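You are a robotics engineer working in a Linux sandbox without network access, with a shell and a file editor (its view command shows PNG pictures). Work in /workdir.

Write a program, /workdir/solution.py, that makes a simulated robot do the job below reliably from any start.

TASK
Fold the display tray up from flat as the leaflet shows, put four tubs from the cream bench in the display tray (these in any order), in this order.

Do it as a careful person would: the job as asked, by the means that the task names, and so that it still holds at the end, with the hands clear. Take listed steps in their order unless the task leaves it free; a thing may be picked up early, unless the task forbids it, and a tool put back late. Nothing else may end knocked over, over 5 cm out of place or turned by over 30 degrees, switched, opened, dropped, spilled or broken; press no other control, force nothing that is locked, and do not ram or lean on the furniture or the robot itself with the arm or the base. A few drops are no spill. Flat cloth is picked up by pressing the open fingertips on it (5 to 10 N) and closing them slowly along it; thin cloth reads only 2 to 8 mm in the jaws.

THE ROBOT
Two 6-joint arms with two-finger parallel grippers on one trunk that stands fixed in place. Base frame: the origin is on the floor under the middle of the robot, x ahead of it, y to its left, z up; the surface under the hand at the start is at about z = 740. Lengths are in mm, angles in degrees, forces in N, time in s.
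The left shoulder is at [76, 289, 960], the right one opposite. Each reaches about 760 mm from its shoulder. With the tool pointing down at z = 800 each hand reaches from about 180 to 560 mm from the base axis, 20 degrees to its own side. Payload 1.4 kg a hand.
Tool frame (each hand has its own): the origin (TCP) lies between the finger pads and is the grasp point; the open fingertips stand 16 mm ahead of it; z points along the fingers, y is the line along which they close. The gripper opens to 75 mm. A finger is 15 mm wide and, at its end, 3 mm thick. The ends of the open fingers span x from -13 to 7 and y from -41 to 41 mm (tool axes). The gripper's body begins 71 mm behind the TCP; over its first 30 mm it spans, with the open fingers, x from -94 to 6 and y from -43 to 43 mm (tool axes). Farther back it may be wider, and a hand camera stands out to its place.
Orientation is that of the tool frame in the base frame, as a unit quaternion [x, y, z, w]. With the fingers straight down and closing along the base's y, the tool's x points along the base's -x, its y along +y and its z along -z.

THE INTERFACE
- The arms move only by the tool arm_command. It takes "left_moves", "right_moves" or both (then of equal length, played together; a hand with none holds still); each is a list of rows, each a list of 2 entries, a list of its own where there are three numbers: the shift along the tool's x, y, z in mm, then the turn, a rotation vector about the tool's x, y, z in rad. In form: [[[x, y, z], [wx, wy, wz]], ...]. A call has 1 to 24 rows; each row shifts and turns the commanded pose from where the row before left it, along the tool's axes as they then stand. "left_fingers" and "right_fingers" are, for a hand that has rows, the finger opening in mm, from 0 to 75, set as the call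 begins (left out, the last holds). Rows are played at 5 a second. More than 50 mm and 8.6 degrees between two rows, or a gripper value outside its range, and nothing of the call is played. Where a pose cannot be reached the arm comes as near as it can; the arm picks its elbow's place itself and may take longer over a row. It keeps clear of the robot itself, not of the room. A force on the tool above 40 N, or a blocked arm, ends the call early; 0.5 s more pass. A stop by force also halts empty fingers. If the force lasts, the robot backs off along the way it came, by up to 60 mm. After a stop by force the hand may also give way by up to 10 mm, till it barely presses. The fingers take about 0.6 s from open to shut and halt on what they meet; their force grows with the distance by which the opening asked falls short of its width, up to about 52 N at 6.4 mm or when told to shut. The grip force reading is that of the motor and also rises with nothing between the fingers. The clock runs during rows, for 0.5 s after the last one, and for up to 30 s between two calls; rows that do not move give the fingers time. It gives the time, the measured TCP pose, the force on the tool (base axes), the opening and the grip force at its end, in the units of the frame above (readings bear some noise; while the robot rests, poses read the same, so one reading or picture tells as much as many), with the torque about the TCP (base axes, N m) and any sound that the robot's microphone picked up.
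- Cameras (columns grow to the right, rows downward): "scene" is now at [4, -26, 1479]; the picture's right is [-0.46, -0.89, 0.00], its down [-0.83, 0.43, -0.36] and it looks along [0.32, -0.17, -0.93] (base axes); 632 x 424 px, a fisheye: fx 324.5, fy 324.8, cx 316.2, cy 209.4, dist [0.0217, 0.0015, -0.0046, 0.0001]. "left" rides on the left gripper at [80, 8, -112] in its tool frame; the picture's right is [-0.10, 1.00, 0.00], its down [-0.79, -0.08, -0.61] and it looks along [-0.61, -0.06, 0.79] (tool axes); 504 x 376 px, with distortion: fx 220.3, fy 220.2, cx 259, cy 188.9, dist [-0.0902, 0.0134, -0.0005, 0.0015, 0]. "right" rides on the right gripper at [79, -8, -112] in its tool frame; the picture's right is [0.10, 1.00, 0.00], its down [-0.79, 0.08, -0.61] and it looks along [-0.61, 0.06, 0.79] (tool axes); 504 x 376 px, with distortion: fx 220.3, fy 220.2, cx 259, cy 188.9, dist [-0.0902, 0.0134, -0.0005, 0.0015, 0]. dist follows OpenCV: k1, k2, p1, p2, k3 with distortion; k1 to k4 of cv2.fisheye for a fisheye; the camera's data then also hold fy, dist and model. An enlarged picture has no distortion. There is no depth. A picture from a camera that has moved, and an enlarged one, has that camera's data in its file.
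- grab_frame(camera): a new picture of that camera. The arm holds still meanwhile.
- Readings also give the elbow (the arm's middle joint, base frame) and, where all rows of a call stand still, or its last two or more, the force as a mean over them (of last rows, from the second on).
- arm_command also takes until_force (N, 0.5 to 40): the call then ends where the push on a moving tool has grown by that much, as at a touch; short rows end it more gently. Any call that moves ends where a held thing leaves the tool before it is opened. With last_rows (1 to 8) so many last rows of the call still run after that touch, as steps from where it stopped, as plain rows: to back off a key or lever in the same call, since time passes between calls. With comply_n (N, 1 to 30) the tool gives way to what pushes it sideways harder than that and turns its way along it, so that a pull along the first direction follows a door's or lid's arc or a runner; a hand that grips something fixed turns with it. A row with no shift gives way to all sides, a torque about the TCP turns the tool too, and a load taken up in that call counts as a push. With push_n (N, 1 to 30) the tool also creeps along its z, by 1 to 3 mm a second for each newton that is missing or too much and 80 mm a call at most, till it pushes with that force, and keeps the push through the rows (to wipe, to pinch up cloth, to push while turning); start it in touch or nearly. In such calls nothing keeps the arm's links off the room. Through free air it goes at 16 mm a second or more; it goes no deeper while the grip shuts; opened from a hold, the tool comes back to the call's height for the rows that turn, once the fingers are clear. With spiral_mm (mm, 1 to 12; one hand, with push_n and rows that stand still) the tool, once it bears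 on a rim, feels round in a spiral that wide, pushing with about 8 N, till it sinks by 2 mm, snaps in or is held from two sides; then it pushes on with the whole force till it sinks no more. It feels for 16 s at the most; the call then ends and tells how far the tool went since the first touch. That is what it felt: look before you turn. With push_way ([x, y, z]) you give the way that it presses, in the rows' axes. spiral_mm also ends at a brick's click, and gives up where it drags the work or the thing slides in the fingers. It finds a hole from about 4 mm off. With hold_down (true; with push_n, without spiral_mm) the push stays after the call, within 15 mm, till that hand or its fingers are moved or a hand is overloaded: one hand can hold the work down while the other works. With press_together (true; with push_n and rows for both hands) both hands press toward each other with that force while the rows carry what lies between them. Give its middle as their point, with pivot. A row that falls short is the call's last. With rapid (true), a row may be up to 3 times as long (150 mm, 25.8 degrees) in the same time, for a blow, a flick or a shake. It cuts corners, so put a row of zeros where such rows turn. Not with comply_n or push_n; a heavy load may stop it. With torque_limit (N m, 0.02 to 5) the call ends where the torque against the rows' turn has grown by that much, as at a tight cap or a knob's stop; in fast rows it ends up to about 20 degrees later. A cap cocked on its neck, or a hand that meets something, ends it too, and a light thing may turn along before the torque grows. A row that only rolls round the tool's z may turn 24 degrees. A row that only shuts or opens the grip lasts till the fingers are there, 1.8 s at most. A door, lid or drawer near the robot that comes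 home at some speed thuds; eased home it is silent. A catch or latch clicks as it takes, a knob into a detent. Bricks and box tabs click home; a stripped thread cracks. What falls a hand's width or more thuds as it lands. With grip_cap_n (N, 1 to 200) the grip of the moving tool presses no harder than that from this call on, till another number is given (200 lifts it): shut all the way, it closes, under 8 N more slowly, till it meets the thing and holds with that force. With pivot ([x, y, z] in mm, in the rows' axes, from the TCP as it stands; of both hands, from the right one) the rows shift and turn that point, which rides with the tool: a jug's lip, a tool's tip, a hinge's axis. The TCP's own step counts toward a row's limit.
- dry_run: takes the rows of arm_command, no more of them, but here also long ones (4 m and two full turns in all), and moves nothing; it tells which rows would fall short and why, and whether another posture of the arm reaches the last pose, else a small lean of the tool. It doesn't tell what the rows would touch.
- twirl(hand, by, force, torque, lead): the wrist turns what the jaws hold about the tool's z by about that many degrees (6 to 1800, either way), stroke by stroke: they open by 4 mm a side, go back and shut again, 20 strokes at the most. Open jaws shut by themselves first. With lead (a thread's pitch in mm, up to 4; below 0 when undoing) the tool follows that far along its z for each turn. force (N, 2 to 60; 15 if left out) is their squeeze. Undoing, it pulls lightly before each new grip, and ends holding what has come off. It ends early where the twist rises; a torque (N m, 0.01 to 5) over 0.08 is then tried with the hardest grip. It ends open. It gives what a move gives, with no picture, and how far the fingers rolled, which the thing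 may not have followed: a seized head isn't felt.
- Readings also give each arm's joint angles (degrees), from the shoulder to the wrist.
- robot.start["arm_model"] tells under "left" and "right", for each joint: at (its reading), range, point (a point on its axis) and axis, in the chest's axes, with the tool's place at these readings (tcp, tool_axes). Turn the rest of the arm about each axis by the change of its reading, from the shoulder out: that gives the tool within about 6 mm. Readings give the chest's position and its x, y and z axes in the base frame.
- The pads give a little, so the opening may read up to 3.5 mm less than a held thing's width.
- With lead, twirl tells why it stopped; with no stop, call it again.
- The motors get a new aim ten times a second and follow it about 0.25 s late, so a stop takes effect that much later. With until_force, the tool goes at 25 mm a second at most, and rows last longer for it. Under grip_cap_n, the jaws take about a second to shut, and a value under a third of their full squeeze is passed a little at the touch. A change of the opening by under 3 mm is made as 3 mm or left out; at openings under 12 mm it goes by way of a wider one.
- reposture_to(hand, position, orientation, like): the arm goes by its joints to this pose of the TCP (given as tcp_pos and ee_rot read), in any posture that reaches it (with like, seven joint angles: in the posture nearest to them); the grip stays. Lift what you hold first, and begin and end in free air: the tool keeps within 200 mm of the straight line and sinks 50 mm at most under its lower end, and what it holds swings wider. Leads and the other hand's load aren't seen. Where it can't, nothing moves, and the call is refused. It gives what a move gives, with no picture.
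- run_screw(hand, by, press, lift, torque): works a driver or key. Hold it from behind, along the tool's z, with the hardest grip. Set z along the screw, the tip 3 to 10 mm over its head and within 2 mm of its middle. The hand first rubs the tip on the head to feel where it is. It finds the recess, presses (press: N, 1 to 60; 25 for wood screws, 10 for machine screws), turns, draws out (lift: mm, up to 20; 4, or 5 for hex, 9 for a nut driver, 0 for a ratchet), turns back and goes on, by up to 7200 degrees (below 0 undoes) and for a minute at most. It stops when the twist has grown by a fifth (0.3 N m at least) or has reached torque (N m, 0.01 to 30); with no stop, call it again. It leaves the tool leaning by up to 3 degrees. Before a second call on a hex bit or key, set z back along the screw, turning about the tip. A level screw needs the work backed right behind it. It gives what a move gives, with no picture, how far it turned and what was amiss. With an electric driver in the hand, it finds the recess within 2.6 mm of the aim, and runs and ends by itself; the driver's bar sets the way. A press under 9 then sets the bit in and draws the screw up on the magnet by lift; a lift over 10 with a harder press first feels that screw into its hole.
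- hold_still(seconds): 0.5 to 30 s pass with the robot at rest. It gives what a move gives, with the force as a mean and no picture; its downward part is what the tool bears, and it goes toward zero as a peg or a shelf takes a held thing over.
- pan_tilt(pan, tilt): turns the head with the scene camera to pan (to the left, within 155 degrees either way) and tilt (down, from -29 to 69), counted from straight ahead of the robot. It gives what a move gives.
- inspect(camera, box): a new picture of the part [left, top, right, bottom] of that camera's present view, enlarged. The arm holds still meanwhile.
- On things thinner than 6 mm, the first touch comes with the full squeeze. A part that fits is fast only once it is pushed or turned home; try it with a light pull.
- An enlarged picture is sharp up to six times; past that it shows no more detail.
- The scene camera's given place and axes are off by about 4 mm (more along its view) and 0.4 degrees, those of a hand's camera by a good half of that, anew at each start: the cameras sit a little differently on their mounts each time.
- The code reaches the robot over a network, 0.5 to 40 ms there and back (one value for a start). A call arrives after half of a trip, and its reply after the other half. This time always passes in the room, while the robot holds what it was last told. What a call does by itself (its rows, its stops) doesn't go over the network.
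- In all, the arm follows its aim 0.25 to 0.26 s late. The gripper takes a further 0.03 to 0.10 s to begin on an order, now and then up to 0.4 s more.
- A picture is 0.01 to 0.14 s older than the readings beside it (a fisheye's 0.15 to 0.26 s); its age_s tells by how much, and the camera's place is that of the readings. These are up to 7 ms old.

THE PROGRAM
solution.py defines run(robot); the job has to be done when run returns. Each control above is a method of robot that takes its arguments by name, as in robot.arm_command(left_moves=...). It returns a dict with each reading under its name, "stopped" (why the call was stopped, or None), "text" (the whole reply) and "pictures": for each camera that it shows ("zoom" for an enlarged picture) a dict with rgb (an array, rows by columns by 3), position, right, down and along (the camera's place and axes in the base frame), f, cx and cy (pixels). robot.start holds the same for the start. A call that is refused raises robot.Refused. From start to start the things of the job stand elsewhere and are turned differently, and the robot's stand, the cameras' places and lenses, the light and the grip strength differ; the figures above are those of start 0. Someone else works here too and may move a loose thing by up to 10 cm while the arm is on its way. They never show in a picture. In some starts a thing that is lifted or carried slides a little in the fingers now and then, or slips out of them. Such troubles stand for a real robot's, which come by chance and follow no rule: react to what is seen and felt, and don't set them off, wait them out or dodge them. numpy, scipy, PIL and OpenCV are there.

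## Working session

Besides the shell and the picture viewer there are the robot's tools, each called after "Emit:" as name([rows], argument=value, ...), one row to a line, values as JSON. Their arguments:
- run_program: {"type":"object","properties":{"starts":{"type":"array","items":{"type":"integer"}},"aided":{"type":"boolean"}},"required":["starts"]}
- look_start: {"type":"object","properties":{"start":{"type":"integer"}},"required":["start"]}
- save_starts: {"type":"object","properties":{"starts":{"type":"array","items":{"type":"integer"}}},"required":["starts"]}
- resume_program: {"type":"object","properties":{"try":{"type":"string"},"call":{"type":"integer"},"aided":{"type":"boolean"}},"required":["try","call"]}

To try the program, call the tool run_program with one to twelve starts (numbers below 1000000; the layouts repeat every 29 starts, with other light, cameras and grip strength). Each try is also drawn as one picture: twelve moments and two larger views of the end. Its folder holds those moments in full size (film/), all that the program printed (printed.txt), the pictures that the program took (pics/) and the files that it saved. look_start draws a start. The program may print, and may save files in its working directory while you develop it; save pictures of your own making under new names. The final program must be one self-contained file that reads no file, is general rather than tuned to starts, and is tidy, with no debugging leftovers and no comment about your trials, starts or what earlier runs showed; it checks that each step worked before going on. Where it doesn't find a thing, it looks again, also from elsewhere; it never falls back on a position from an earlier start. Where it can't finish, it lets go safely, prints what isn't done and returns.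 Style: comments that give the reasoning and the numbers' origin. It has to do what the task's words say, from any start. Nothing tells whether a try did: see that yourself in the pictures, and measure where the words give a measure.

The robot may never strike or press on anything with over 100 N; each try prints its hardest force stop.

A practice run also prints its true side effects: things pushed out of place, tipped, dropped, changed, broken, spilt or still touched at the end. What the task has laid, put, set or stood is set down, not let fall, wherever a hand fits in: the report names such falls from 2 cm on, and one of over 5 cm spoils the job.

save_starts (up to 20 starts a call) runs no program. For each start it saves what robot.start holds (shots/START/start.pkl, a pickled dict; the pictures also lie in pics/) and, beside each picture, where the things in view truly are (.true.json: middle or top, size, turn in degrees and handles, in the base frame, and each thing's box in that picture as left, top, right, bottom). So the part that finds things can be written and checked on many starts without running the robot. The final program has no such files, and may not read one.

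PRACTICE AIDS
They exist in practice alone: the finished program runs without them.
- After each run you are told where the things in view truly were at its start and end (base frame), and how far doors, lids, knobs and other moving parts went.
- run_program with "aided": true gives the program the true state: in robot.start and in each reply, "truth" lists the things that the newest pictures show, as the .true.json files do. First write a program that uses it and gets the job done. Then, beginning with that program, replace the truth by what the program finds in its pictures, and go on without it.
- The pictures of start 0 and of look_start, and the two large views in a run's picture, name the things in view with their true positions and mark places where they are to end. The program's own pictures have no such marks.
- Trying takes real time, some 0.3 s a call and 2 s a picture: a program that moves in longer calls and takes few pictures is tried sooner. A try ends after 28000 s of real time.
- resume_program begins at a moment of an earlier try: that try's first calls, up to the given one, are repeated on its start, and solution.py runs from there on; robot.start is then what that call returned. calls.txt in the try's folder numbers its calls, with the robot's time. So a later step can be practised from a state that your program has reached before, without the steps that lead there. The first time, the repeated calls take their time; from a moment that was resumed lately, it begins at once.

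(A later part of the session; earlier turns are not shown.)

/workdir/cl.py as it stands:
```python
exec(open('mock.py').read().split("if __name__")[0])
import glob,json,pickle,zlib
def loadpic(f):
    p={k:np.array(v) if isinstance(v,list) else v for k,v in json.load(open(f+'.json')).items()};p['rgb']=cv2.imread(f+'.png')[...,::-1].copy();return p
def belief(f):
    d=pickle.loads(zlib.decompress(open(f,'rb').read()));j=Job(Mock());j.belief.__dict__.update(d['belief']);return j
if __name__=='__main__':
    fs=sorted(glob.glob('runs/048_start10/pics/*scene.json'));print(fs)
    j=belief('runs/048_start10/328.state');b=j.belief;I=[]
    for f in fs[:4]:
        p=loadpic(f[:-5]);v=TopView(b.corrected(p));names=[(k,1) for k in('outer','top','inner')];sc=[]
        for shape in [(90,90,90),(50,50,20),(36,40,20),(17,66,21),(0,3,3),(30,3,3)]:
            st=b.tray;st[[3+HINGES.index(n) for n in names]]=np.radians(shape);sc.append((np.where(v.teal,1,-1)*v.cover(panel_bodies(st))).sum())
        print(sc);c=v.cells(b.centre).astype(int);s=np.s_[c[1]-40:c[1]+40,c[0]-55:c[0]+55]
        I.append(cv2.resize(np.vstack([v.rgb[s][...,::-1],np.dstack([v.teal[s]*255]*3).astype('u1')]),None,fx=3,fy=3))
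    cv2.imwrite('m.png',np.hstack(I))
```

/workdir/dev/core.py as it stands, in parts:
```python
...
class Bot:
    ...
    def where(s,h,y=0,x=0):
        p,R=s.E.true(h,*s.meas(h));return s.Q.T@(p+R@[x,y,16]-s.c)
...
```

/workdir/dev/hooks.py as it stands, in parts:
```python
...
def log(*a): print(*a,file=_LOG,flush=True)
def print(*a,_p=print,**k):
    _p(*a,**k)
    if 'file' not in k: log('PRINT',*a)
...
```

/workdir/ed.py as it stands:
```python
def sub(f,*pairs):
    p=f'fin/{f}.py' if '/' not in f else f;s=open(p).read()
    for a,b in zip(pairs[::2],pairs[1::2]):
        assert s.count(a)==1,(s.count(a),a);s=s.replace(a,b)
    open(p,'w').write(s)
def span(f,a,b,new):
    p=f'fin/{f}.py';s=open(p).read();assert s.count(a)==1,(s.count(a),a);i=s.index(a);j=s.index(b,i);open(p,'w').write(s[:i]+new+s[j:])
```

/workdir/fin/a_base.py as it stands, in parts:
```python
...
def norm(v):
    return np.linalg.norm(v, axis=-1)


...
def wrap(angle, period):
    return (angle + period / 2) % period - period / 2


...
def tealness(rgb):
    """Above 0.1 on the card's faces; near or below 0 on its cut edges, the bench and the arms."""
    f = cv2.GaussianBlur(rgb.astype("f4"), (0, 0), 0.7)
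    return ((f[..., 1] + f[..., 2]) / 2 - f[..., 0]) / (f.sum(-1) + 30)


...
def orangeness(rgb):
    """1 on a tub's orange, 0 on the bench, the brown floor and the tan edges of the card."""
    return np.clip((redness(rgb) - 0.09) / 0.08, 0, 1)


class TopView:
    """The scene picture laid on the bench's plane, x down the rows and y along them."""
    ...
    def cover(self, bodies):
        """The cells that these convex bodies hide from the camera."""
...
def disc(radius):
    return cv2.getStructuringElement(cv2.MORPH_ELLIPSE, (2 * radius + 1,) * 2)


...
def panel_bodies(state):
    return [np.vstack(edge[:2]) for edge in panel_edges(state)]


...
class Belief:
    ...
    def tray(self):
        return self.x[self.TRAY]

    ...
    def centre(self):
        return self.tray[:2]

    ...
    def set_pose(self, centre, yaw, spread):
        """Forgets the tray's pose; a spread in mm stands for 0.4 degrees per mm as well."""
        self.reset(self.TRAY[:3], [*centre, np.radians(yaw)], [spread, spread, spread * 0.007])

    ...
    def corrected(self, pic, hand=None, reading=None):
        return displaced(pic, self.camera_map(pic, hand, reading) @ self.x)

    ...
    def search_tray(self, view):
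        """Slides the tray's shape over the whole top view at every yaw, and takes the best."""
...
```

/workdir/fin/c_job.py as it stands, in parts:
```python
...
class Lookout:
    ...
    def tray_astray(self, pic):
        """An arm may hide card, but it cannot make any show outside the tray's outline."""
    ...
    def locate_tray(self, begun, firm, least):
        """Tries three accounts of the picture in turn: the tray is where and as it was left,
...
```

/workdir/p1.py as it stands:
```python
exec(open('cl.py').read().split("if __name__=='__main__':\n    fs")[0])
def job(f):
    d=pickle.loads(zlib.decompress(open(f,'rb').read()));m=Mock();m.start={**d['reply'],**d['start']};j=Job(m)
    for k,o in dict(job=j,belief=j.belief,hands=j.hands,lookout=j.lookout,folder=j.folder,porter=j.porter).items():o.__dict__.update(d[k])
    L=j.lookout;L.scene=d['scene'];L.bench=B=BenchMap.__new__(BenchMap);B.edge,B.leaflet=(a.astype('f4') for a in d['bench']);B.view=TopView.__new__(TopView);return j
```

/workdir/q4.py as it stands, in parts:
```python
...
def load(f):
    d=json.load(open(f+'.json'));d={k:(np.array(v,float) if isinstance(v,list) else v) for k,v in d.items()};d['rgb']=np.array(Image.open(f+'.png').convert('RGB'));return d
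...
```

```bash
cd /workdir; sed -n '/DROP/,$p' runs/107_start50009/log.txt | cut -c1-420 | head -120; ls runs/107_start50009
```

```text
DROP left [417.3   1.6 928.6]
 345   541 transfer    l [ -2.1 -21.7 175.6] L [ 33 -15] e [ 0.6 -0.6 -0.3] F [ 3 -7 -2] w 0.0 46.1
PRINT stand_in_tray was interrupted: test drop
   see scene True q 0.70 m 0 [434.4  -4.5] -89.3 [86 83 87 89 85 88 89 90 90 91 90 90] | T (445,-10,741|-90) lbe=90 low=89 lwt=90 rbe=90 row=89 rwt=92
   found filled 0 | T  (474,18,783) (409,-52,788 T48) (479,-47,783) (406,29,783)
   stray 71 [460.8  23.1] [393.4  32.5] [467.6 -42.5] [370.7 -26.5]
 350   549 views_into_tray r [   0.9 -123.5  184.4] L [ 0 -1] e [ 2.1 -3.4  0.3] F [ 4 -4 -2] w 74.9 0.0
 351   549 views_into_tray r [  -0.7 -124.   184.1] L [ 0 -1] e [ 0.6 -3.9  0. ] F [ 2 -4  0] w 74.9 0.0
   stray 242 [464.4 -43.2] [459.1  22.1] [391.7  31.9]
 354   557 views_into_tray l [  -0.3 -123.5  182.4] L [0 0] e [-1.7 -3.6 -1.5] F [ 4 -4 -1] w 74.9 0.0
 355   558 views_into_tray l [  -0.6 -123.7  182.7] L [0 0] e [-2.  -3.8 -1.3] F [ 5 -5 -2] w 74.9 0.1
   stray 43 [464.4 -43.8] [459.4  20.5] [391.1  31.1] [365.4 -26.5]
STEP 357 t 562 real 67 right_tub [425.9 -74.2] site [430.   0.]
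 360   566 examine     r [ 61.4 -50.6 161.9] L [0 0] e [ 0.8  0.6 -2.1] F [ 2 -6 -1] w 74.9 0.0
 361   567 examine     r [ 59.2 -49.3 161.9] L [1 0] e [-1.3  1.9 -2. ] F [ 3 -6 -1] w 74.9 0.2
 363   571 examine     r [108.  -19.3 161.9] L [0 0] e [-2.6  1.8 -2. ] F [-1  1  0] w 74.9 0.2
 364   572 examine     r [108.4 -18.4 162.1] L [0 0] e [-2.2  2.7 -1.8] F [ 1 -1 -1] w 74.9 0.0
   examine [425.9 -74.2] -> (array([440. , -56.8, 822.9]), array([-86., -50.,   9.])) others [365.4 -26.5] [459.4  20.5] [391.1  31.1] real 19.7 | T {'centre': [474.0, 18.0, 783.0], 'yaw': -46.0, 'tilt': 0} {'centre': [409.0, -52.0, 788.0], 'yaw': -98.0, 'tilt': 48} {'centre': [479.0, -47.0, 783.0], 'yaw': -30.0, 'tilt': 0} {'centre': [406.0, 29.0, 783.0], 'yaw': -109.0, 'tilt': 0}
   SNAP 0 examine (445,-10,741|-90) lbe=90 low=89 lwt=90 rwt=92
   grasp 17.0 right 30.0 35 [431.4 -61.8 828.7] 75 -49.9 True to [ 440.  -205.   790.4] at height 159
 368   582 right_tub   r [ 54.1   2.3 177.6] L [16 30] e [ 1.2 -1.9 -0.2] F [ 3 -3 -1] w 74.9 0.0
 369   587 seize       r [52.6  3.9 74.9] L [16 30] e [-0.2 -0.4 -0.7] F [1 0 2] w 74.9 0.0
 370   593 seize       r [52.4  5.9 74.2] L [16 30] e [-0.4  1.5 -1.5] F [ 0 -2  2] w 0.6 0.0
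PRINT right_tub was interrupted: the fingers missed the tub
 371   594 back_off    r [ 57.6  -2.7 121.7] L [16 30] e [-0.4  1.5 -0.2] F [ 1  0 -2] w 0.6 0.1
   see scene True q 0.69 m 0 [434.3  -4.7] -89.3 [86 83 87 89 85 88 89 90 90 91 90 90] | T (445,-10,741|-90) lbe=90 low=89 lwt=90 rwt=92
   found filled 0 | T  (474,18,783) (409,-52,788 T48) (480,-47,783) (406,29,783)
   stray 71 [467.9 -42.8] [461.   22.8] [393.5  32.1] [371.1 -27.1]
 376   602 views_into_tray r [  -0.1 -126.   183. ] L [ 0 -1] e [ 1.2 -5.9 -1. ] F [ 3 -4 -2] w 74.9 0.0
 377   603 views_into_tray r [  -1.6 -126.4  182.9] L [ 0 -1] e [-0.3 -6.2 -1.1] F [ 4 -4 -1] w 74.9 0.1
   stray 43 [465.1 -42.8] [459.6  22.1] [391.7  31.2] [364.3 -28.7]
 380   611 views_into_tray l [   1.4 -121.6  185.8] L [0 0] e [ 0.1 -1.6  1.8] F [ 5 -3 -2] w 74.9 0.1
 381   611 views_into_tray l [   0.9 -122.6  185.7] L [0 0] e [-0.4 -2.6  1.7] F [ 4 -5 -2] w 74.9 0.1
   stray 51 [465.2 -43.5] [459.6  21.9] [391.4  31.7] [367. -26.]
STEP 383 t 615 real 138 right_tub [425.2 -73.7] site [430.   0.]
 386   619 examine     r [ 55.5 -47.5 165.1] L [1 1] e [-4.3  4.1  1.3] F [ 3 -5 -2] w 74.9 0.1
 387   620 examine     r [ 53.8 -48.  165. ] L [1 1] e [-6.   3.6  1.2] F [ 2 -5 -2] w 74.9 0.1
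 389   624 examine     r [106.  -22.5 160. ] L [0 0] e [-3.9 -0.8 -3.9] F [-3  6  1] w 74.9 0.2
 390   625 examine     r [106.3 -21.6 160.1] L [0 0] e [-3.6  0.  -3.8] F [-2  7  1] w 74.9 0.0
   examine [425.2 -73.7] -> (array([439. , -57. , 822.3]), array([-86., -49.,  11.])) others [367. -26.] [459.6  21.9] [391.4  31.7] real 20.0 | T {'centre': [474.0, 18.0, 783.0], 'yaw': -46.0, 'tilt': 0} {'centre': [409.0, -52.0, 788.0], 'yaw': -98.0, 'tilt': 48} {'centre': [480.0, -47.0, 783.0], 'yaw': -29.0, 'tilt': 0} {'centre': [406.0, 29.0, 783.0], 'yaw': -109.0, 'tilt': 0}
   SNAP 1 examine (445,-10,741|-90) lbe=90 low=89 lwt=90 rwt=92
   grasp 16.7 left 29.6 35 [430.4 -61.9 828.4] 75 -48.4 True to [441.3 204.8 790.6] at height 158
 394   636 right_tub   l [-54.7   0.3 161.4] L [-16  30] e [-2.  -3.3 -2.5] F [-5  3  1] w 74.9 0.0
 395   640 seize       l [-51.4   3.4  75. ] L [-16  30] e [ 1.3 -0.1 -0.3] F [ 2 -2  0] w 74.9 0.2
 396   645 seize       l [-52.4   4.2  71.9] L [-16  30] e [ 0.3  0.6 -3.4] F [ 5 -4  0] w 0.0 0.0
PRINT right_tub was interrupted: the fingers missed the tub
 397   647 back_off    l [-57.7  -3.3 123.4] L [-16  31] e [0.4 2.6 1.7] F [ 3 -2  0] w 0.0 0.1
   see scene True q 0.69 m 0 [434.3  -4.6] -89.3 [86 83 87 89 85 88 89 90 90 91 90 90] | T (445,-10,741|-90) low=89 lwt=90 rwt=92
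   found filled 0 | T  (474,18,783) (409,-52,788 T48) (480,-47,783) (406,29,783)
   stray 72 [468.3 -42.7] [460.9  22.9] [393.5  32.2] [371.1 -27. ]
 402   656 views_into_tray r [  -4.8 -120.9  184.4] L [1 0] e [-3.2 -0.8  0.4] F [ 3 -5 -2] w 74.9 0.0
 403   656 views_into_tray r [  -5.2 -121.8  184.2] L [ 0 -1] e [-3.7 -1.6  0.3] F [ 4 -5 -1] w 74.9 0.0
   stray 211 [464.8 -43.5] [459.1  21.5] [391.  31.]
 406   664 views_into_tray l [  -2.5 -122.7  185.8] L [ 0 -1] e [-3.8 -2.7  1.8] F [ 5 -4 -2] w 74.9 0.1
 407   665 views_into_tray l [  -3.  -123.9  186. ] L [ 0 -1] e [-4.3 -3.9  2. ] F [ 5 -5 -1] w 74.9 0.0
   stray 53 [465.5 -43.5] [460.   21.2] [392.1  30.7] [367.3 -26.6]
STEP 409 t 669 real 214 right_tub [425.4 -73.4] site [430.   0.]
 412   673 examine     r [ 58.5 -46.3 163.5] L [1 0] e [-1.1  5.3 -0.4] F [ 3 -5 -1] w 74.9 0.1
 413   674 examine     r [ 56.7 -45.9 163.5] L [1 0] e [-2.9  5.8 -0.4] F [ 4 -7 -2] w 74.9 0.1
 415   678 examine     r [106.6 -22.1 160.5] L [1 0] e [-3.3 -0.5 -3.4] F [-2  4  0] w 74.9 0.1
 416   678 examine     r [106.6 -21.6 160.5] L [0 0] e [-3.3  0.  -3.4] F [-1 -1 -2] w 74.9 0.0
   examine [425.4 -73.4] -> (array([439. , -56.9, 822.2]), array([-86., -50.,   6.])) others [367.3 -26.6] [460.   21.2] [392.1  30.7] real 20.7 | T {'centre': [474.0, 18.0, 783.0], 'yaw': -46.0, 'tilt': 0} {'centre': [409.0, -52.0, 788.0], 'yaw': -98.0, 'tilt': 48} {'centre': [480.0, -47.0, 783.0], 'yaw': -29.0, 'tilt': 0} {'centre': [406.0, 29.0, 783.0], 'yaw': -109.0, 'tilt': 0}
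   SNAP 2 examine (445,-10,741|-90) lbe=90 low=89 lwt=90 rwt=92
   grasp 23.9 left -149.8 -40 [449.4 -50.8 826.5] 75 46.7 True to [441.3 204.8 768.3] at height 157
 421   692 right_tub   l [-44.3  22.3 176.6] L [-18  34] e [-2.9 -1.2 -1.9] F [ 2 -1  2] w 74.9 0.1
 422   697 seize       l [-43.3  22.7  73.8] L [-19  34] e [-1.9 -0.9 -0.5] F [ 2 -1  2] w 74.9 0.1
 423   700 seize       l [-43.3  24.1  73.5] L [-19  35] e [-1.8  0.3 -0.9] F [1 0 0] w 45.1 11.1
 424   704 right_tub   l [202.5   5.4 143.5] L [ 43 -11] e [ 4.3 -0.8 -1.9] F [ 0 -5 -1] w 45.1 11.7
!! put_down stopped in row 9 (left hand): the force on the tool changed by as much as was asked; the commanded pose now lies on the row's line, as far along as the tool got []
 425   710 put_down    l [201.    1.8  32.5] L [ 45 -12] e [0. 0. 0.] F [ 1  5 -1] w 44.8 11.2
   SNAP 3 !!put_down (429,42,741|-71) bw=89 fw=89 lbe=90 liw=89 low=89 lwt=90 rbe=90 riw=87 row=89 rwt=92
!! put_down stopped in row 2 (left hand): the force on the tool changed by as much as was asked; the commanded pose now lies on the row's line, as far along as the tool got []
 427   712 put_down    l [202.7   1.9  20.8] L [ 44 -12] e [0. 0. 0.] F [2 2 2] w 44.8 10.6
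   SNAP 4 !!put_down (429,42,741|-71) bw=89 fw=89 lbe=90 liw=89 low=89 lwt=90 rbe=90 riw=87 row=89 rwt=92
 429   713 put_down    l [204.1   2.8  20.3] L [ 43 -12] e [ 1.3  1.  -0.4] F [ 0 -2  0] w 59.8 0.0
 430   715 put_down    l [195.9   7.6 123. ] L [ 43 -11] e [-2.7  1.3 -0.4] F [ 0  0 -2] w 59.8 0.0
reposture right [0. 0. 0.] None
reposture left [ 0.  -0.1 -0.7] None
   see scene False q 0.04 m 5 [434.3  -4.6] -89.3 [86 83 87 89 85 88 89 90 90 91 90 90] | T (429,42,741|-71) rbe=90 riw=87 row=89 rwt=92
   see scene False q 0.05 m 4 [434.3  -4.6] -89.3 [86 83 87 89 85 88 89 90 90 91 90 90] | T (429,42,741|-71) 
   see scene False q 0.04 m 3 [434.3  -4.6] -89.3 [86 83 87 89 85 88 89 90 90 91 90 90] | T (429,42,741|-71) bw=89 fw=89 liw=89 low=89 lwt=90 rbe=90 riw=87 row=89 rwt=92
PRINT survey was interrupted: the tray is nowhere to be seen
   see scene False q 0.05 m 2 [434.3  -4.6] -89.3 [86 83 87 89 85 88 89 90 90 91 90 90] | T (429,42,741|-71) rbe=90 riw=87 row=89 rwt=92
   see scene False q 0.05 m 3 [434.3  -4.6] -89.3 [86 83 87 89 85 88 89 90 90 91 90 90] | T (429,42,741|-71) 
   see scene False q 0.05 m 5 [434.3  -4.6] -89.3 [86 83 87 89 85 88 89 90 90 91 90 90] | T (429,42,741|-71) bw=89 fw=89 liw=89 low=89 lwt=90 rbe=90 riw=87 row=89 rwt=92
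PRINT survey was interrupted: the tray is nowhere to be seen
   see scene False q 0.05 m 3 [434.3  -4.6] -89.3 [86 83 87 89 85 88 89 90 90 91 90 90] | T (429,42,741|-71) rbe=90 riw=87 row=89 rwt=92
   see scene False q 0.06 m 2 [434.3  -4.6] -89.3 [86 83 87 89 85 88 89 90 90 91 90 90] | T (429,42,741|-71) 
   see scene False q 0.04 m 3 [434.3  -4.6] -89.3 [86 83 87 89 85 88 89 90 90 91 90 90] | T (429,42,741|-71) bw=89 fw=89 liw=89 low=89 lwt=90 rbe=90 riw=87 row=89 rwt=92
PRINT survey was interrupted: the tray is nowhere to be seen
   see scene False q 0.06 m 2 [434.3  -4.6] -89.3 [86 83 87 89 85 88 89 90 90 91 90 90] | T (429,42,741|-71) rbe=90 riw=87 row=89 rwt=92
   see scene False q 0.05 m 4 [434.3  -4.6] -89.3 [86 83 87 89 85 88 89 90 90 91 90 90] | T (429,42,741|-71) 
   see scene False q 0.05 m 2 [434.3  -4.6] -89.3 [86 83 87 89 85 88 89 90 90 91 90 90] | T (429,42,741|-71) bw=89 fw=89 liw=89 low=89 lwt=90 riw=87 row=89 rwt=92
PRINT survey was interrupted: the tray is nowhere to be seen
   see scene False q 0.06 m 3 [434.3  -4.6] -89.3 [86 83 87 89 85 88 89 90 90 91 90 90] | T (429,42,741|-71) rbe=90 riw=87 row=89 rwt=92
   see scene False q 0.06 m 2 [434.3  -4.6] -89.3 [86 83 87 89 85 88 89 90 90 91 90 90] | T (429,42,741|-71) 
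   see scene False q 0.04 m 5 [434.3  -4.6] -89.3 [86 83 87 89 85 88 89 90 90 91 90 90] | T (429,42,741|-71) bw=89 fw=89 liw=89 low=89 lwt=90 riw=87 row=89 rwt=92
PRINT survey was interrupted: the tray is nowhere to be seen
   see scene False q 0.06 m 2 [434.3  -4.6] -89.3 [86 83 87 89 85 88 89 90 90 91 90 90] | T (429,42,741|-71) rbe=90 riw=87 row=89 rwt=92
   see scene False q 0.05 m 3 [434.3  -4.6] -89.3 [86 83 87 89 85 88 89 90 90 91 90 90] | T (429,42,741|-71) 
   see scene False q 0.05 m 3 [434.3  -4.6] -89.3 [86 83 87 89 85 88 89 90 90 91 90 90] | T (429,42,741|-71) bw=89 fw=89 liw=89 low=89 lwt=90 riw=87 row=89 rwt=92
PRINT survey was interrupted: the tray is nowhere to be seen
PRINT Stopped, because survey did not succeed. Not done: 4 of the tubs.
END t 815 real 418
335.state
357.state
383.state
409.state
calls.txt
film
film.png
log.txt
mont0.png
pics
printed.txt
solution.py
```

View /workdir/runs/107_start50009/mont0.png

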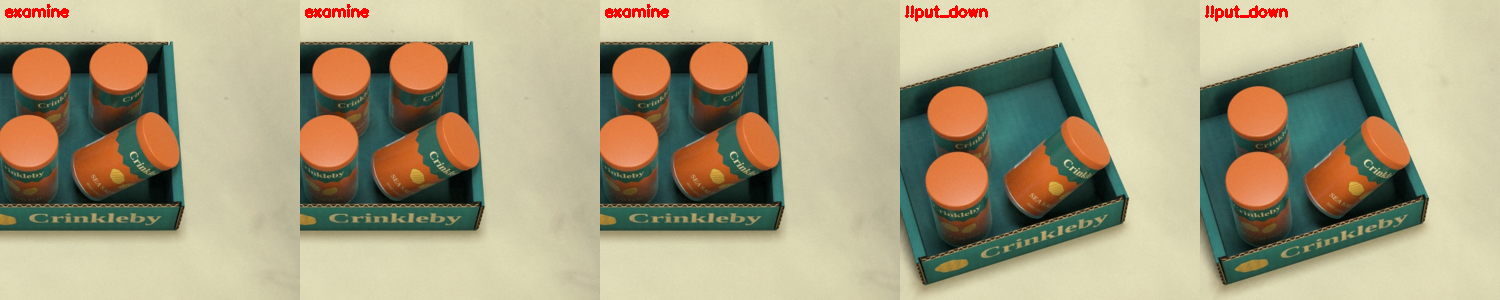

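```bash
cd /workdir && grep -n "def search_tray" -A48 fin/a_base.py; sed -n 283,364p fin/a_base.py; ls runs/107_start50009/pics | grep png | tr '\n' ' '; grep -n "def loadpic" -A10 cl.py; cat t6.py | head -40
```

```text
783:    def search_tray(self, view):
784-        """Slides the tray's shape over the whole top view at every yaw, and takes the best."""
785-        evidence = np.where(view.teal, 1, orangeness(view.rgb) - 1).astype("f4")  # tubs may hide card
786-        pad = 60  # cells: half the blank's diagonal and the walls' parallax
787-        evidence = cv2.copyMakeBorder(evidence, *[pad] * 4, cv2.BORDER_CONSTANT, value=-1)
788-        best = (0, None, None)
789-        middle = view.places.mean((0, 1))
790-        column, row = np.round(view.cells(middle)).astype(int)
791-        for yaw in self.yaw + np.arange(-90, 90, 4):
792-            mask = view.cover(panel_bodies(np.r_[middle, np.radians(yaw), self.tray[3:]]))
793-            shape = np.pad(mask, pad)[row:row + 2 * pad + 1, column:column + 2 * pad + 1]
794-            fit = cv2.matchTemplate(evidence, shape.astype("f4"), cv2.TM_CCORR) / shape.sum()
795-            if fit.max() > best[0]:
796-                best = (fit.max(), view.places[np.unravel_index(fit.argmax(), fit.shape)], yaw)
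797-        if best[1] is not None:
798-            self.set_pose(best[1], best[2], 12)
799-        return best[1] is not None
800-
801-    def classify(self, view, part):
802-        """Tells by the teal that it shows whether a long wall or an end is up, and else how it lies."""
803-        kind, sign = part
804-        if kind == "wall":
805-            names = [part, ("ear", sign, -1), ("ear", sign, 1)]
806-            shapes = [(84, *(self.hinge(*ear) for ear in names[1:])), (55, -37, -37),
807-                      *((angle, 0, 0) for angle in range(0, 61, 15))]
808-        else:
809-            names = [part, ("top", sign), ("inner", sign)]
810-            shapes = [(90, 90, 90), (48, 50, 60), (48, 50, 15),
811-                      *((angle, 3, 3) for angle in range(0, 61, 10))]
812-        evidence, scores = np.where(view.teal, 1, -1), []
813-        for shape in shapes:
814-            state = self.tray
815-            state[[3 + HINGES.index(name) for name in names]] = np.radians(shape)
816-            scores.append((evidence * view.cover(panel_bodies(state))).sum())
817-        # A half rolled end covers 350 cells more than a shut one, but may be seen edge-on with
818-        # only half of them teal. So a shut end must leave three quarters of them bare.
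819-        scores[0] -= 175 * (kind == "outer")
820-        best = int(np.argmax(scores))
821-        for name, angle in zip(names, shapes[best]):
822-            self.set_hinge(name, angle, spread=6 if best else 2)
823-
824-    def measure_hinge(self, pic, name, angles):
825-        """Takes for a wall or an ear the angle at which its top edge shows best."""
826-        teal, state, fits = tealness(pic["rgb"]), self.tray, []
827-        for angle in angles:
828-            state[3 + HINGES.index(name)] = np.radians(angle)
829-            fits.append(cut_edge_fit(pic, teal, state, name))
830-        fits = np.array(fits)
831-        if fits.max() < 0.5:


class TopView:
    """The scene picture laid on the bench's plane, x down the rows and y along them."""

    CELL = 4.0
    CORNER = np.array([40.0, -640.0])
    SHAPE = (225, 320)  # 900 by 1280 mm: all that the hands can reach

    def __init__(self, pic):
        self.eye = pic["position"]
        self.places = np.moveaxis(np.indices(self.SHAPE), 0, -1) * self.CELL + self.CORNER
        pixels = project(pic, on_bench(self.places)).astype("f4")
        self.rgb = cv2.remap(pic["rgb"], pixels[..., 0], pixels[..., 1], cv2.INTER_LINEAR)
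        # Closing the gaps of up to 24 mm takes in cut edges, slots and deep shade.
        teal = (tealness(self.rgb) > 0.09).astype("u1")
        self.teal = cv2.morphologyEx(teal, cv2.MORPH_CLOSE, disc(3)) > 0

    def cells(self, xy):
        return (np.asarray(xy) - self.CORNER)[..., ::-1] / self.CELL

    def cover(self, bodies):
        """The cells that these convex bodies hide from the camera."""
        mask = np.zeros(self.SHAPE, "u1")
        for points in bodies:
            d = points - self.eye
            shadow = self.eye[:2] + d[:, :2] * (BENCH - self.eye[2]) / d[:, 2:]
            fill_hull(mask, self.cells(shadow))
        return mask


def fill_hull(mask, pixels):
    cv2.fillConvexPoly(mask, cv2.convexHull(np.round(pixels * 8).astype("i4")), 1, shift=3)


def disc(radius):
    return cv2.getStructuringElement(cv2.MORPH_ELLIPSE, (2 * radius + 1,) * 2)


class BenchMap:
    """How far each place is from the bench's edge, and from the leaflet that stands on it."""

    def __init__(self, view, blank):
        self.view = view
        rgb = cv2.GaussianBlur(view.rgb.astype("f4"), (0, 0), 1)
        things = cv2.dilate(blank | (orangeness(view.rgb) > 0.3), disc(4)) > 0
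        # Most of a ring round the blank is bench. Shade and the lens darken it by up to a
        # quarter but keep its hue; the floor is darker still and the walls differ in hue.
        ring = (cv2.dilate(blank, disc(20)) > 0) & ~things
        ratio = rgb / np.median(rgb[ring], axis=0)
        level = ratio.mean(-1)
        alike = (level > 0.74) & (np.ptp(ratio, axis=-1) < 0.13 * level)
        alike = cv2.morphologyEx(alike.astype("u1"), cv2.MORPH_OPEN, disc(3))
        labels = cv2.connectedComponents(alike | things)[1]
        own = labels == np.bincount(labels[blank > 0]).argmax()
        # The bench is convex, which cuts off a part of the blank that overhangs its edge.
        hull = np.zeros_like(alike)
        fill_hull(hull, np.argwhere(own & (alike > 0))[:, ::-1])
        bench = hull & cv2.morphologyEx(own.astype("u1"), cv2.MORPH_CLOSE, disc(6))
        # The leaflet stands beyond the blank. It shows by its teal drawings, some of them pale,
        # which lie within 60 mm of each other and have a margin of 30 mm round them.
        drawings = (tealness(view.rgb) > 0.03) & (cv2.dilate(blank, disc(6)) == 0)
        drawings &= view.places[..., 0] > view.places[blank > 0, 0].mean()
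        drawings = cv2.morphologyEx(drawings.astype("u1"), cv2.MORPH_OPEN, disc(2))
        groups = cv2.connectedComponents(cv2.dilate(drawings, disc(8)))[1] * drawings
        leaflet = np.zeros_like(alike)
        if groups[view.teal].any():
            boldest = 1 + np.bincount(groups[view.teal])[1:].argmax()
            fill_hull(leaflet, np.argwhere(groups == boldest)[:, ::-1])
        self.leaflet = np.minimum(self.depth(1 - leaflet), 1000) - 30
        bench |= hull & (self.leaflet < 30)
        self.edge = self.depth(bench) - self.depth(1 - bench)

    def depth(self, mask):
        return cv2.distanceTransform(mask, cv2.DIST_L2, 5) * self.view.CELL

    def to_edge(self, xy):
        return sample(self.edge, self.view.cells(xy), -100)

    def to_leaflet(self, xy):
        return sample(self.leaflet, self.view.cells(xy), -100)

376_zoom.png 378_scene.png 379_zoom.png 380_zoom.png 383_left.png 392_scene.png 393_zoom.png 394_zoom.png 397_right.png 401_left.png 404_zoom.png 407_right.png 410_right.png 413_zoom.png 419_scene.png 420_zoom.png 421_zoom.png 424_right.png 428_left.png 431_zoom.png 434_right.png 437_right.png 439_zoom.png 446_scene.png 447_zoom.png 448_zoom.png 451_right.png 455_left.png 458_zoom.png 461_right.png 464_right.png 466_zoom.png 474_zoom.png 476_zoom.png 482_scene.png 483_zoom.png 487_scene.png 488_zoom.png 492_scene.png 493_zoom.png 497_scene.png 498_zoom.png 502_scene.png 503_zoom.png 507_scene.png 508_zoom.png 512_scene.png 513_zoom.png 517_scene.png 518_zoom.png 522_scene.png 523_zoom.png 527_scene.png 528_zoom.png 532_scene.png 533_zoom.png 537_scene.png 538_zoom.png 542_scene.png 543_zoom.png 547_scene.png 548_zoom.png 552_scene.png 553_zoom.png 557_scene.png 558_zoom.png 562_scene.png 563_zoom.png 567_scene.png 568_zoom.png 3:def loadpic(f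):
4-    p={k:np.array(v) if isinstance(v,list) else v for k,v in json.load(open(f+'.json')).items()};p['rgb']=cv2.imread(f+'.png')[...,::-1].copy();return p
5-def belief(f):
6-    d=pickle.loads(zlib.decompress(open(f,'rb').read()));j=Job(Mock());j.belief.__dict__.update(d['belief']);return j
7-if __name__=='__main__':
8-    fs=sorted(glob.glob('runs/048_start10/pics/*scene.json'));print(fs)
9-    j=belief('runs/048_start10/328.state');b=j.belief;I=[]
10-    for f in fs[:4]:
11-        p=loadpic(f[:-5]);v=TopView(b.corrected(p));names=[(k,1) for k in('outer','top','inner')];sc=[]
12-        for shape in [(90,90,90),(50,50,20),(36,40,20),(17,66,21),(0,3,3),(30,3,3)]:
13-            st=b.tray;st[[3+HINGES.index(n) for n in names]]=np.radians(shape);sc.append((np.where(v.teal,1,-1)*v.cover(panel_bodies(st))).sum())
exec(open('p1.py').read())
import time
j=job('runs/105_start50001/379.state');b=j.belief
d='runs/105_start50001/pics/'
b.set_pose((513,-116),88,3)
for n in HINGES:b.set_hinge(n,90,1)
pic=b.corrected(loadpic(d+'439_zoom'));sc=b.corrected(loadpic(d+'438_scene'))
b.set_pose((507,-121),88,3)
for P,st in(((532,-417),[]),((490,-85),[on_bench((561,-171),3),on_bench((540,-74),3)])):
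  for p in(sc,pic):
    t=time.time();S=Sight(p,on_bench(P,35),b.tray,st);r=fit_attitude([S],np.array(P,float));print(P,r,r and S.score(Attitude(r.middle[None],r.axis[None])),time.time()-t)
```

```bash
cd /workdir && cat > t7.py <<'E'
exec(open('p1.py').read())
d='runs/107_start50009/'
j=job(d+'409.state');b=j.belief
sc=b.corrected(loadpic(d+'pics/482_scene'));v=TopView(sc)
ev=np.where(v.teal,1,orangeness(v.rgb)-1)
b.set_pose((418,47),109,3);m=v.cover(panel_bodies(b.tray));print((ev*m).sum()/m.sum(),(v.teal*m).sum()/m.sum(),m.sum())
rgb=v.rgb.copy();I=np.hstack([rgb,np.repeat(((ev+1)*127).astype('u1')[...,None],3,2),np.repeat(np.clip(tealness(v.rgb)*1000,0,255).astype('u1')[...,None],3,2)])
cv2.imwrite('o.png',cv2.resize(I[::-1,::-1,::-1],None,fx=1.7,fy=1.7))
E
python3 t7.py; sed -n 263,282p fin/a_base.py
```

```text
-0.09494565815877055 0.3410336726703211 2554


def tealness(rgb):
    """Above 0.1 on the card's faces; near or below 0 on its cut edges, the bench and the arms."""
    f = cv2.GaussianBlur(rgb.astype("f4"), (0, 0), 0.7)
    return ((f[..., 1] + f[..., 2]) / 2 - f[..., 0]) / (f.sum(-1) + 30)


def redness(rgb):
    """0.2 on a tub's orange and 0.15 in its glare; 0 on the cream bench and below that on teal."""
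    r, g, b = cv2.split(cv2.GaussianBlur(rgb.astype("f4"), (0, 0), 0.6))
    # A bright picture clips the red. In this orange it stands 1.8 times as far over the green
    # as the green over the blue; a bench that is bright enough to clip has 185 or more in blue.
    r = r + (r > 245) * np.clip((185 - b) / 50, 0, 1) * np.maximum(g + 1.8 * (g - b) - r, 0)
    return (r - g) / (r + g + b + 30)


def orangeness(rgb):
    """1 on a tub's orange, 0 on the bench, the brown floor and the tan edges of the card."""
    return np.clip((redness(rgb) - 0.09) / 0.08, 0, 1)
```

View /workdir/o.png

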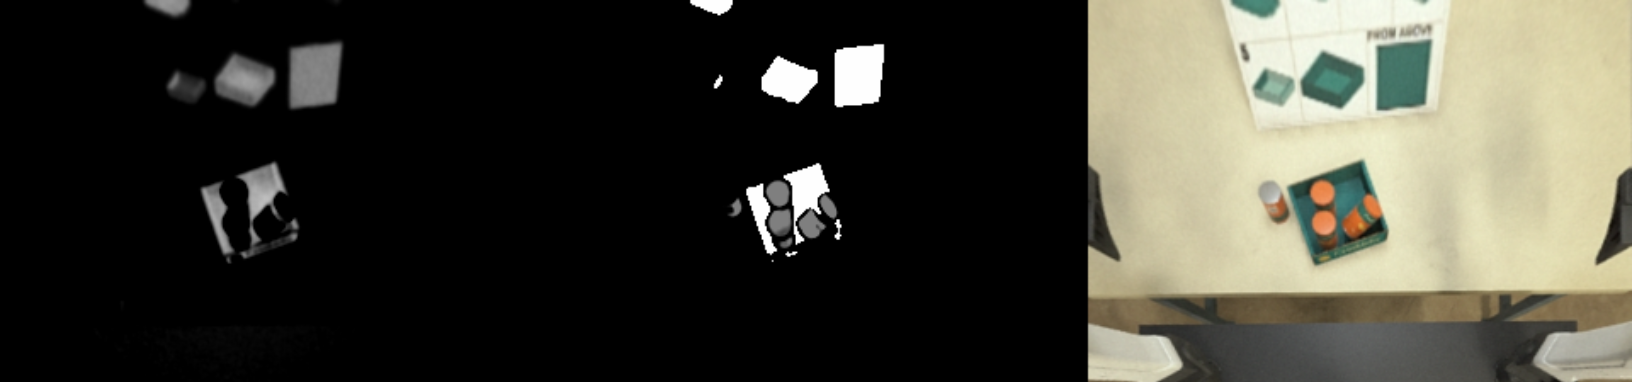

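```bash
cd /workdir && python3 - <<'E'
from ed import *
sub('a_base','''        evidence = np.where(view.teal, 1, orangeness(view.rgb) - 1).astype("f4")  # tubs may hide card
''','''        # Tubs may hide two thirds of the tray, so their orange speaks for it too, if less.
        things = (view.teal | (orangeness(view.rgb) > 0.3)).astype("u1")
        things = cv2.morphologyEx(things, cv2.MORPH_CLOSE, disc(4))
        evidence = np.where(view.teal, 1, 1.5 * things - 1).astype("f4")
''')
E
cat > t8.py <<'E'
exec(open('p1.py').read())
from multiprocessing import Pool
def one(a):
    run,k=a
    S=[l.split() for l in open(run+'/log.txt') if l.startswith('STEP')]
    if len(S)<8:return
    s=S[k];j=job(f'{run}/{s[1]}.state');b=j.belief;L=j.lookout
    P=sorted(glob.glob(run+'/pics/*scene.json'))
    # the scene picture of this survey: by its time
    best=None
    for f in P:
        p=json.load(open(f))
        if best is None or True:
            n=int(f.split('/')[-1].split('_')[0]);best=(best or [])+[(n,f)]
    return run,k,s,best
print(open('runs/103_start40036/calls.txt').read()[-700:] if glob.glob('runs/103_start40036') else glob.glob('runs/103*'))
E
python3 t8.py; ls runs/103*/pics | tail -8; ls -d runs/103*; ls runs/103*/pics/*scene.png | wc -l
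```

```text
rab_frame
342 540.6 s inspect
343 540.9 s inspect
344 543.2 s arm_command
345 544.0 s arm_command
346 544.0 s grab_frame
347 547.4 s arm_command
348 550.6 s arm_command
349 554.6 s arm_command
350 554.6 s grab_frame
351 558.5 s arm_command
352 559.6 s arm_command
353 561.0 s arm_command
354 564.4 s arm_command
355 564.4 s grab_frame
356 564.5 s inspect
357 564.7 s inspect
358 567.3 s arm_command
359 568.0 s arm_command
360 568.0 s grab_frame
361 571.4 s arm_command
362 574.4 s arm_command
363 579.3 s arm_command
364 579.3 s grab_frame
365 584.5 s arm_command
366 585.6 s arm_command
367 587.1 s arm_command
368 591.1 s arm_command
369 591.1 s grab_frame
370 591.2 s inspect
371 591.4 s inspect

394_scene.json
394_scene.png
399_scene.json
399_scene.png
400_zoom.json
400_zoom.png
401_zoom.json
401_zoom.png
runs/103_start40036
runs/103_start40038
runs/103_start40039
runs/103_start40040
runs/103_start40041
runs/103_start40042
runs/103_start40043
runs/103_start40044
runs/103_start40045
runs/103_start40046
runs/103_start40047
runs/103_start40061
263
```

```bash
cd /workdir && cat > t8.py <<'E'
exec(open('p1.py').read())
from multiprocessing import Pool
def one(run):
    S=[l.split() for l in open(run+'/log.txt') if l.startswith('STEP')]
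    if S[-1][6]!='None':return
    j=job(f'{run}/{S[-1][1]}.state');b=j.belief;L=j.lookout
    f=sorted(glob.glob(run+'/pics/*scene.json'))[-1][:-5];n=int(f.split('/')[-1].split('_')[0])
    z=loadpic(f'{run}/pics/{n+1}_zoom');L.scene=loadpic(f);L.tray_close_up=lambda:z
    c,y=b.centre.copy(),b.yaw;rng=np.random.default_rng(n);x0=(b.x.copy(),b.P.copy());out=[]
    for k in range(2):
        b.x,b.P=(a.copy() for a in x0)
        b.set_pose(c+rng.normal(0,50,2),y+rng.uniform(-30,30),1);x1=(b.x.copy(),b.P.copy())
        v=TopView(b.corrected(L.scene));v.teal&=L.bench.leaflet>-20;r=b.search_tray(v);e1=(b.centre-c,wrap(b.yaw-y,180))
        b.x,b.P=x1
        ok=L.locate_tray(j.folder.begun,j.folder.firm,0.3)
        out+=[r,e1[0].round(),round(e1[1]),'->',ok,(b.centre-c).round(),round(wrap(b.yaw-y,180)),int(np.degrees(b.tray[3:]).min()),'|']
    return run[5:],*out
if __name__=='__main__':
    for r in Pool().map(one,sorted(glob.glob('runs/103_*')+glob.glob('runs/095_*'))):r and print(*r)
E
time python3 t8.py; grep -n "def see_classified_tray" -B2 -A22 fin/a_base.py; grep -n "def see_tray" -A62 fin/a_base.py
```

```text
095_start40024 True [-10.  -1.] 90 -> True [-6.  0.] 90 3 | True [10.  3.] 88 -> True [7. 5.] -90 84 |
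095_start40025 True [-9.  1.] -3 -> True [-0.  0.] 0 83 | True [15.  5.] 90 -> True [7. 4.] -90 83 |
095_start40026 True [-1.  2.] 89 -> True [7. 4.] 90 84 | True [11.  2.] 90 -> True [7. 5.] -90 84 |
095_start40027 True [13.  5.] -88 -> True [-47.  -0.] 0 84 | True [-7.  5.] -87 -> True [0. 0.] 0 84 |
095_start40028 True [5. 7.] -1 -> True [0. 0.] 0 81 | True [5. 7.] -5 -> True [ 0. -0.] 0 81 |
095_start40029 True [0. 3.] 88 -> True [7. 4.] -90 78 | True [8. 3.] 88 -> True [7. 4.] -90 78 |
095_start40030 True [-2.  4.] 0 -> True [-0.  0.] 0 78 | True [-10.   4.] 89 -> True [0. 0.] 0 78 |
095_start40031 True [7. 2.] 90 -> True [7. 4.] -90 83 | True [-9.  2.] -90 -> True [-6. -1.] 90 3 |
095_start40032 True [1. 9.] 0 -> True [-0. -0.] 0 78 | True [9. 1.] 0 -> True [0. 0.] 0 78 |
095_start40033 True [9. 5.] -89 -> True [7. 5.] -90 85 | True [-3.  5.] 90 -> True [7. 5.] -90 85 |
095_start40034 True [ 6. -0.] -1 -> True [-0.  0.] 0 77 | True [10.  4.] 90 -> True [7. 4.] -90 77 |
095_start40035 True [ 3. 11.] 89 -> True [0. 0.] 0 82 | True [-9. 11.] 89 -> True [-35.  -0.] 0 82 |
103_start40036 True [4. 7.] 89 -> True [7. 5.] 90 82 | True [-8.  7.] -89 -> True [-6.  4.] -90 82 |
103_start40038 True [1. 4.] 6 -> True [-0.  0.] 0 84 | True [1. 4.] 5 -> True [0. 0.] 0 84 |
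103_start40039 True [-5.  2.] 88 -> True [-6.  4.] 90 85 | True [3. 6.] 6 -> True [0. 0.] 0 85 |
103_start40040 True [5. 7.] 4 -> True [0. 0.] 0 83 | True [1. 3.] -1 -> True [0. 0.] 0 83 |
103_start40041 True [-0.  4.] -89 -> True [7. 5.] -90 85 | True [8. 4.] -87 -> True [-0.  0.] 0 85 |
103_start40042 True [6. 5.] 89 -> True [7. 5.] -90 85 | True [6. 1.] -5 -> True [0. 0.] 0 85 |
103_start40043 True [8. 3.] -4 -> True [0. 0.] 0 84 | True [0. 3.] 89 -> True [0. 0.] 0 84 |
103_start40044 True [8. 0.] 1 -> True [0. 0.] 0 83 | True [4. 4.] 6 -> True [0. 0.] 0 83 |
103_start40045 True [1. 1.] 1 -> True [0. 0.] 0 80 | True [-3.  5.] -2 -> True [-0.  0.] 0 80 |
103_start40046 True [-15.  -1.] 89 -> True [-6. -0.] 90 3 | True [-3.  3.] 3 -> True [0. 0.] 0 84 |
103_start40047 True [3. 2.] 3 -> True [0. 0.] 0 85 | True [11.  2.] 89 -> True [-0.  0.] 0 85 |
103_start40061 True [17.  5.] 90 -> True [7. 4.] -90 80 | True [5. 1.] 89 -> True [7. 4.] -90 80 |
766-        return found
767-
768:    def see_classified_tray(self, pic, least):
769-        """From the head, a flat long wall has nearly the outline of one raised by 30 degrees.
770-
771-        So a wall that is taken to be half up is also tried flat, and the better fit decides."""
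772-        half_up = [("wall", sy) for sy in (-1, 1)
773-                   if 10 < self.hinge("wall", sy) < 65 and abs(self.hinge("ear", sy, 1)) < 10]
774-        before, fits = (self.x, self.P), []
775-        for wall in [None] + half_up:
776-            self.x, self.P = (a.copy() for a in before)
777-            if wall:
778-                self.set_hinge(wall, 0, spread=6)
779-            fits.append((self.see_tray(pic, least=least), self.x, self.P))
780-        found, self.x, self.P = max(fits, key=lambda fit: fit[0])
781-        return found
782-
783-    def search_tray(self, view):
784-        """Slides the tray's shape over the whole top view at every yaw, and takes the best."""
785-        # Tubs may hide two thirds of the tray, so their orange speaks for it too, if less.
786-        things = (view.teal | (orangeness(view.rgb) > 0.3)).astype("u1")
787-        things = cv2.morphologyEx(things, cv2.MORPH_CLOSE, disc(4))
788-        evidence = np.where(view.teal, 1, 1.5 * things - 1).astype("f4")
789-        pad = 60  # cells: half the blank's diagonal and the walls' parallax
790-        evidence = cv2.copyMakeBorder(evidence, *[pad] * 4, cv2.BORDER_CONSTANT, value=-1)
728:    def see_tray(self, pic, hand=None, reading=None, least=0.35):
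729-        """Fits the silhouette, coarse to fine, and returns the share of the outline that was found.
730-
731-        A fit is refused, with 0, below the least share or more than nine standard deviations off."""
732-        M = np.vstack([self.camera_map(pic, hand, reading), np.eye(self.SIZE)[self.TRAY]])
733-        prior, C = M @ self.x, M @ self.P @ M.T
734-        firmness, z = np.linalg.inv(C), prior
735-        red = cv2.GaussianBlur(pic["rgb"][..., 0].astype("f4"), (0, 0), 0.6)
736-        teal = tealness(pic["rgb"])
737-        mm = pic["f"] / (220 if hand else 900)  # pixels per mm at the usual distance
738-        for reach in (24, 24, 12, 6, 3, 3) if hand else (16, 12, 6, 3, 3):
739-            face, index, pixels, normal = silhouette(displaced(pic, z[:6]), z[6:])
740-            if len(index) < 20:
741-                return 0
742-            edge, found = find_edges(red, teal, pixels, normal, max(reach * mm, 3), min(reach, 12) * mm)
743-
744-            def misfit(z):
745-                points = np.concatenate(panel_edges(z[6:]), axis=1)[face, index]
746-                return ((project(displaced(pic, z[:6]), points) - edge) * normal).sum(1)[found]
747-
748-            r = misfit(z)
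749-            J = np.zeros((len(r), len(z)))
750-            for j in np.flatnonzero(np.diag(C) > 4e-8):
751-                J[:, j] = (misfit(z + np.eye(len(z))[j] * 1e-4) - r) / 1e-4
752-            scale, dz = max(reach / 6, 0.6) * mm, np.zeros(len(z))
753-            for _ in range(5):
754-                # Cauchy weights shed what the hands hide; three neighbours count as one sample.
755-                weight = 1 / (3 * (scale ** 2 + (r + J @ dz) ** 2))
756-                H = (J.T * weight) @ J
757-                dz = -np.linalg.solve(H + firmness, (J.T * weight) @ r + firmness @ (z - prior))
758-            z, r = z + dz, r + J @ dz
759-        found, surprise = (np.abs(r) < 1.5 * mm).sum() / len(index), (z - prior) @ firmness @ (z - prior)
760-        if found < least or surprise > 80:
761-            return 0
762-        gain = self.P @ M.T @ firmness
763-        self.x = self.x + gain @ (z - prior)
764-        P = self.P - gain @ (C - np.linalg.inv(H + firmness)) @ gain.T
765-        self.P = (P + P.T) / 2
766-        return found
767-
768-    def see_classified_tray(self, pic, least):
769-        """From the head, a flat long wall has nearly the outline of one raised by 30 degrees.
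770-
771-        So a wall that is taken to be half up is also tried flat, and the better fit decides."""
772-        half_up = [("wall", sy) for sy in (-1, 1)
773-                   if 10 < self.hinge("wall", sy) < 65 and abs(self.hinge("ear", sy, 1)) < 10]
774-        before, fits = (self.x, self.P), []
775-        for wall in [None] + half_up:
776-            self.x, self.P = (a.copy() for a in before)
777-            if wall:
778-                self.set_hinge(wall, 0, spread=6)
779-            fits.append((self.see_tray(pic, least=least), self.x, self.P))
780-        found, self.x, self.P = max(fits, key=lambda fit: fit[0])
781-        return found
782-
783-    def search_tray(self, view):
784-        """Slides the tray's shape over the whole top view at every yaw, and takes the best."""
785-        # Tubs may hide two thirds of the tray, so their orange speaks for it too, if less.
786-        things = (view.teal | (orangeness(view.rgb) > 0.3)).astype("u1")
787-        things = cv2.morphologyEx(things, cv2.MORPH_CLOSE, disc(4))
788-        evidence = np.where(view.teal, 1, 1.5 * things - 1).astype("f4")
789-        pad = 60  # cells: half the blank's diagonal and the walls' parallax
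790-        evidence = cv2.copyMakeBorder(evidence, *[pad] * 4, cv2.BORDER_CONSTANT, value=-1)
real	0m14.168s
user	0m25.331s
sys	0m0.987s
```

```bash
cd /workdir && grep -h "PRINT" runs/09*/log.txt runs/10[0-5]*/log.txt runs/08*/log.txt runs/07*/log.txt | grep -v "Done:" | cut -c1-100 | sort | uniq -c | sort -rn | head -30; cat > t9.py <<'E'
exec(open('p1.py').read())
I=[]
for run,off in(('runs/095_start40027',(-47,0)),('runs/095_start40035',(-35,0))):
    S=[l.split() for l in open(run+'/log.txt') if l.startswith('STEP')]
    j=job(f'{run}/{S[-1][1]}.state');b=j.belief;L=j.lookout
    f=sorted(glob.glob(run+'/pics/*scene.json'))[-1][:-5];sc=loadpic(f)
    b.set_pose(b.centre+off,b.yaw,1);view=TopView(b.corrected(sc))
    k1=cv2.dilate(view.cover(panel_bodies(b.tray)),disc(1));k2=cv2.dilate((orangeness(view.rgb) > 0.5).astype("u1"), disc(3))
    print(L.tray_astray(sc),(view.teal&(k1==0)&(norm(view.places-b.centre)<200)).sum(),(view.teal&(k1==0)&(k2==0)&(norm(view.places-b.centre)<200)).sum())
    t=tealness(view.rgb)
    I.append(np.hstack([a[50:160,100:220] for a in (view.rgb,np.dstack([view.teal*255,k1*120,k2*120]).astype('u1'),np.repeat(np.clip(t*1000,0,255).astype('u1')[...,None],3,2))]))
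cv2.imwrite('o.png',cv2.resize(np.vstack(I)[::-1,::-1,::-1],None,fx=3,fy=3))
E
python3 t9.py
```

```text
     28 PRINT stand_in_tray was interrupted: a pose is out of reach
     16 PRINT fold_end was interrupted: the edge of the card does not come up
     13 PRINT stand_in_tray was interrupted: no hand can carry a tub there
     10 PRINT stand_aside was interrupted: no hand can carry a tub there
      6 PRINT survey was interrupted: the tray is nowhere to be seen
      4 PRINT fold_side was interrupted: the long wall does not stay up
      2 PRINT fold_side was interrupted: stopped in row 24 (right hand): the force on the tool passed its li
      2 PRINT drag was interrupted: stopped in row 3 (right hand): the force on the tool passed its limit at
      2 PRINT drag was interrupted: stopped in row 3 (left hand): the force on the tool passed its limit at 
      2 PRINT Stopped, because stand_in_tray did not succeed. Not done: 3 of the tubs.
      1 PRINT survey was interrupted: refused: row 1 steps farther than a row can; nothing moved
      1 PRINT stand_in_tray was interrupted: the tub is not where it was
      1 PRINT stand_in_tray was interrupted: the tub has met something on its way down
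      1 PRINT stand_in_tray was interrupted: the tray has been moved
      1 PRINT stand_in_tray was interrupted: stopped in row 2 (left hand): the held thing left the tool; the
      1 PRINT stand_aside was interrupted: the tub is not where it was
      1 PRINT stand_aside was interrupted: the fingers missed the tub
      1 PRINT fold_side was interrupted: the edge of the card does not come up
      1 PRINT fold_side was interrupted: stopped in row 9 (right hand): the force on the tool passed its lim
      1 PRINT fold_side was interrupted: stopped in row 5 (left hand): the force on the tool passed its limi
      1 PRINT fold_side was interrupted: stopped in row 4 (left hand): the force on the tool passed its limi
      1 PRINT fold_side was interrupted: stopped in row 21 (left hand): the force on the tool passed its lim
      1 PRINT fold_side was interrupted: stopped in row 18 (left hand): the force on the tool passed its lim
      1 PRINT fold_side was interrupted: stopped in row 16 (right hand): the force on the tool passed its li
      1 PRINT fold_side was interrupted: stopped in row 12 (left hand): the force on the tool passed its lim
      1 PRINT fold_end was interrupted: the end wall did not close over the ears
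      1 PRINT fold_end was interrupted: stopped in row 3 (left hand): the force on the tool passed its limit
      1 PRINT fold_end was interrupted: a pose is out of reach
      1 PRINT Stopped, because survey did not succeed. Not done: 4 of the tubs.
      1 PRINT Stopped, because stand_in_tray did not succeed. Not done: 1 of the tubs.
False 29 2
False 55 19
```

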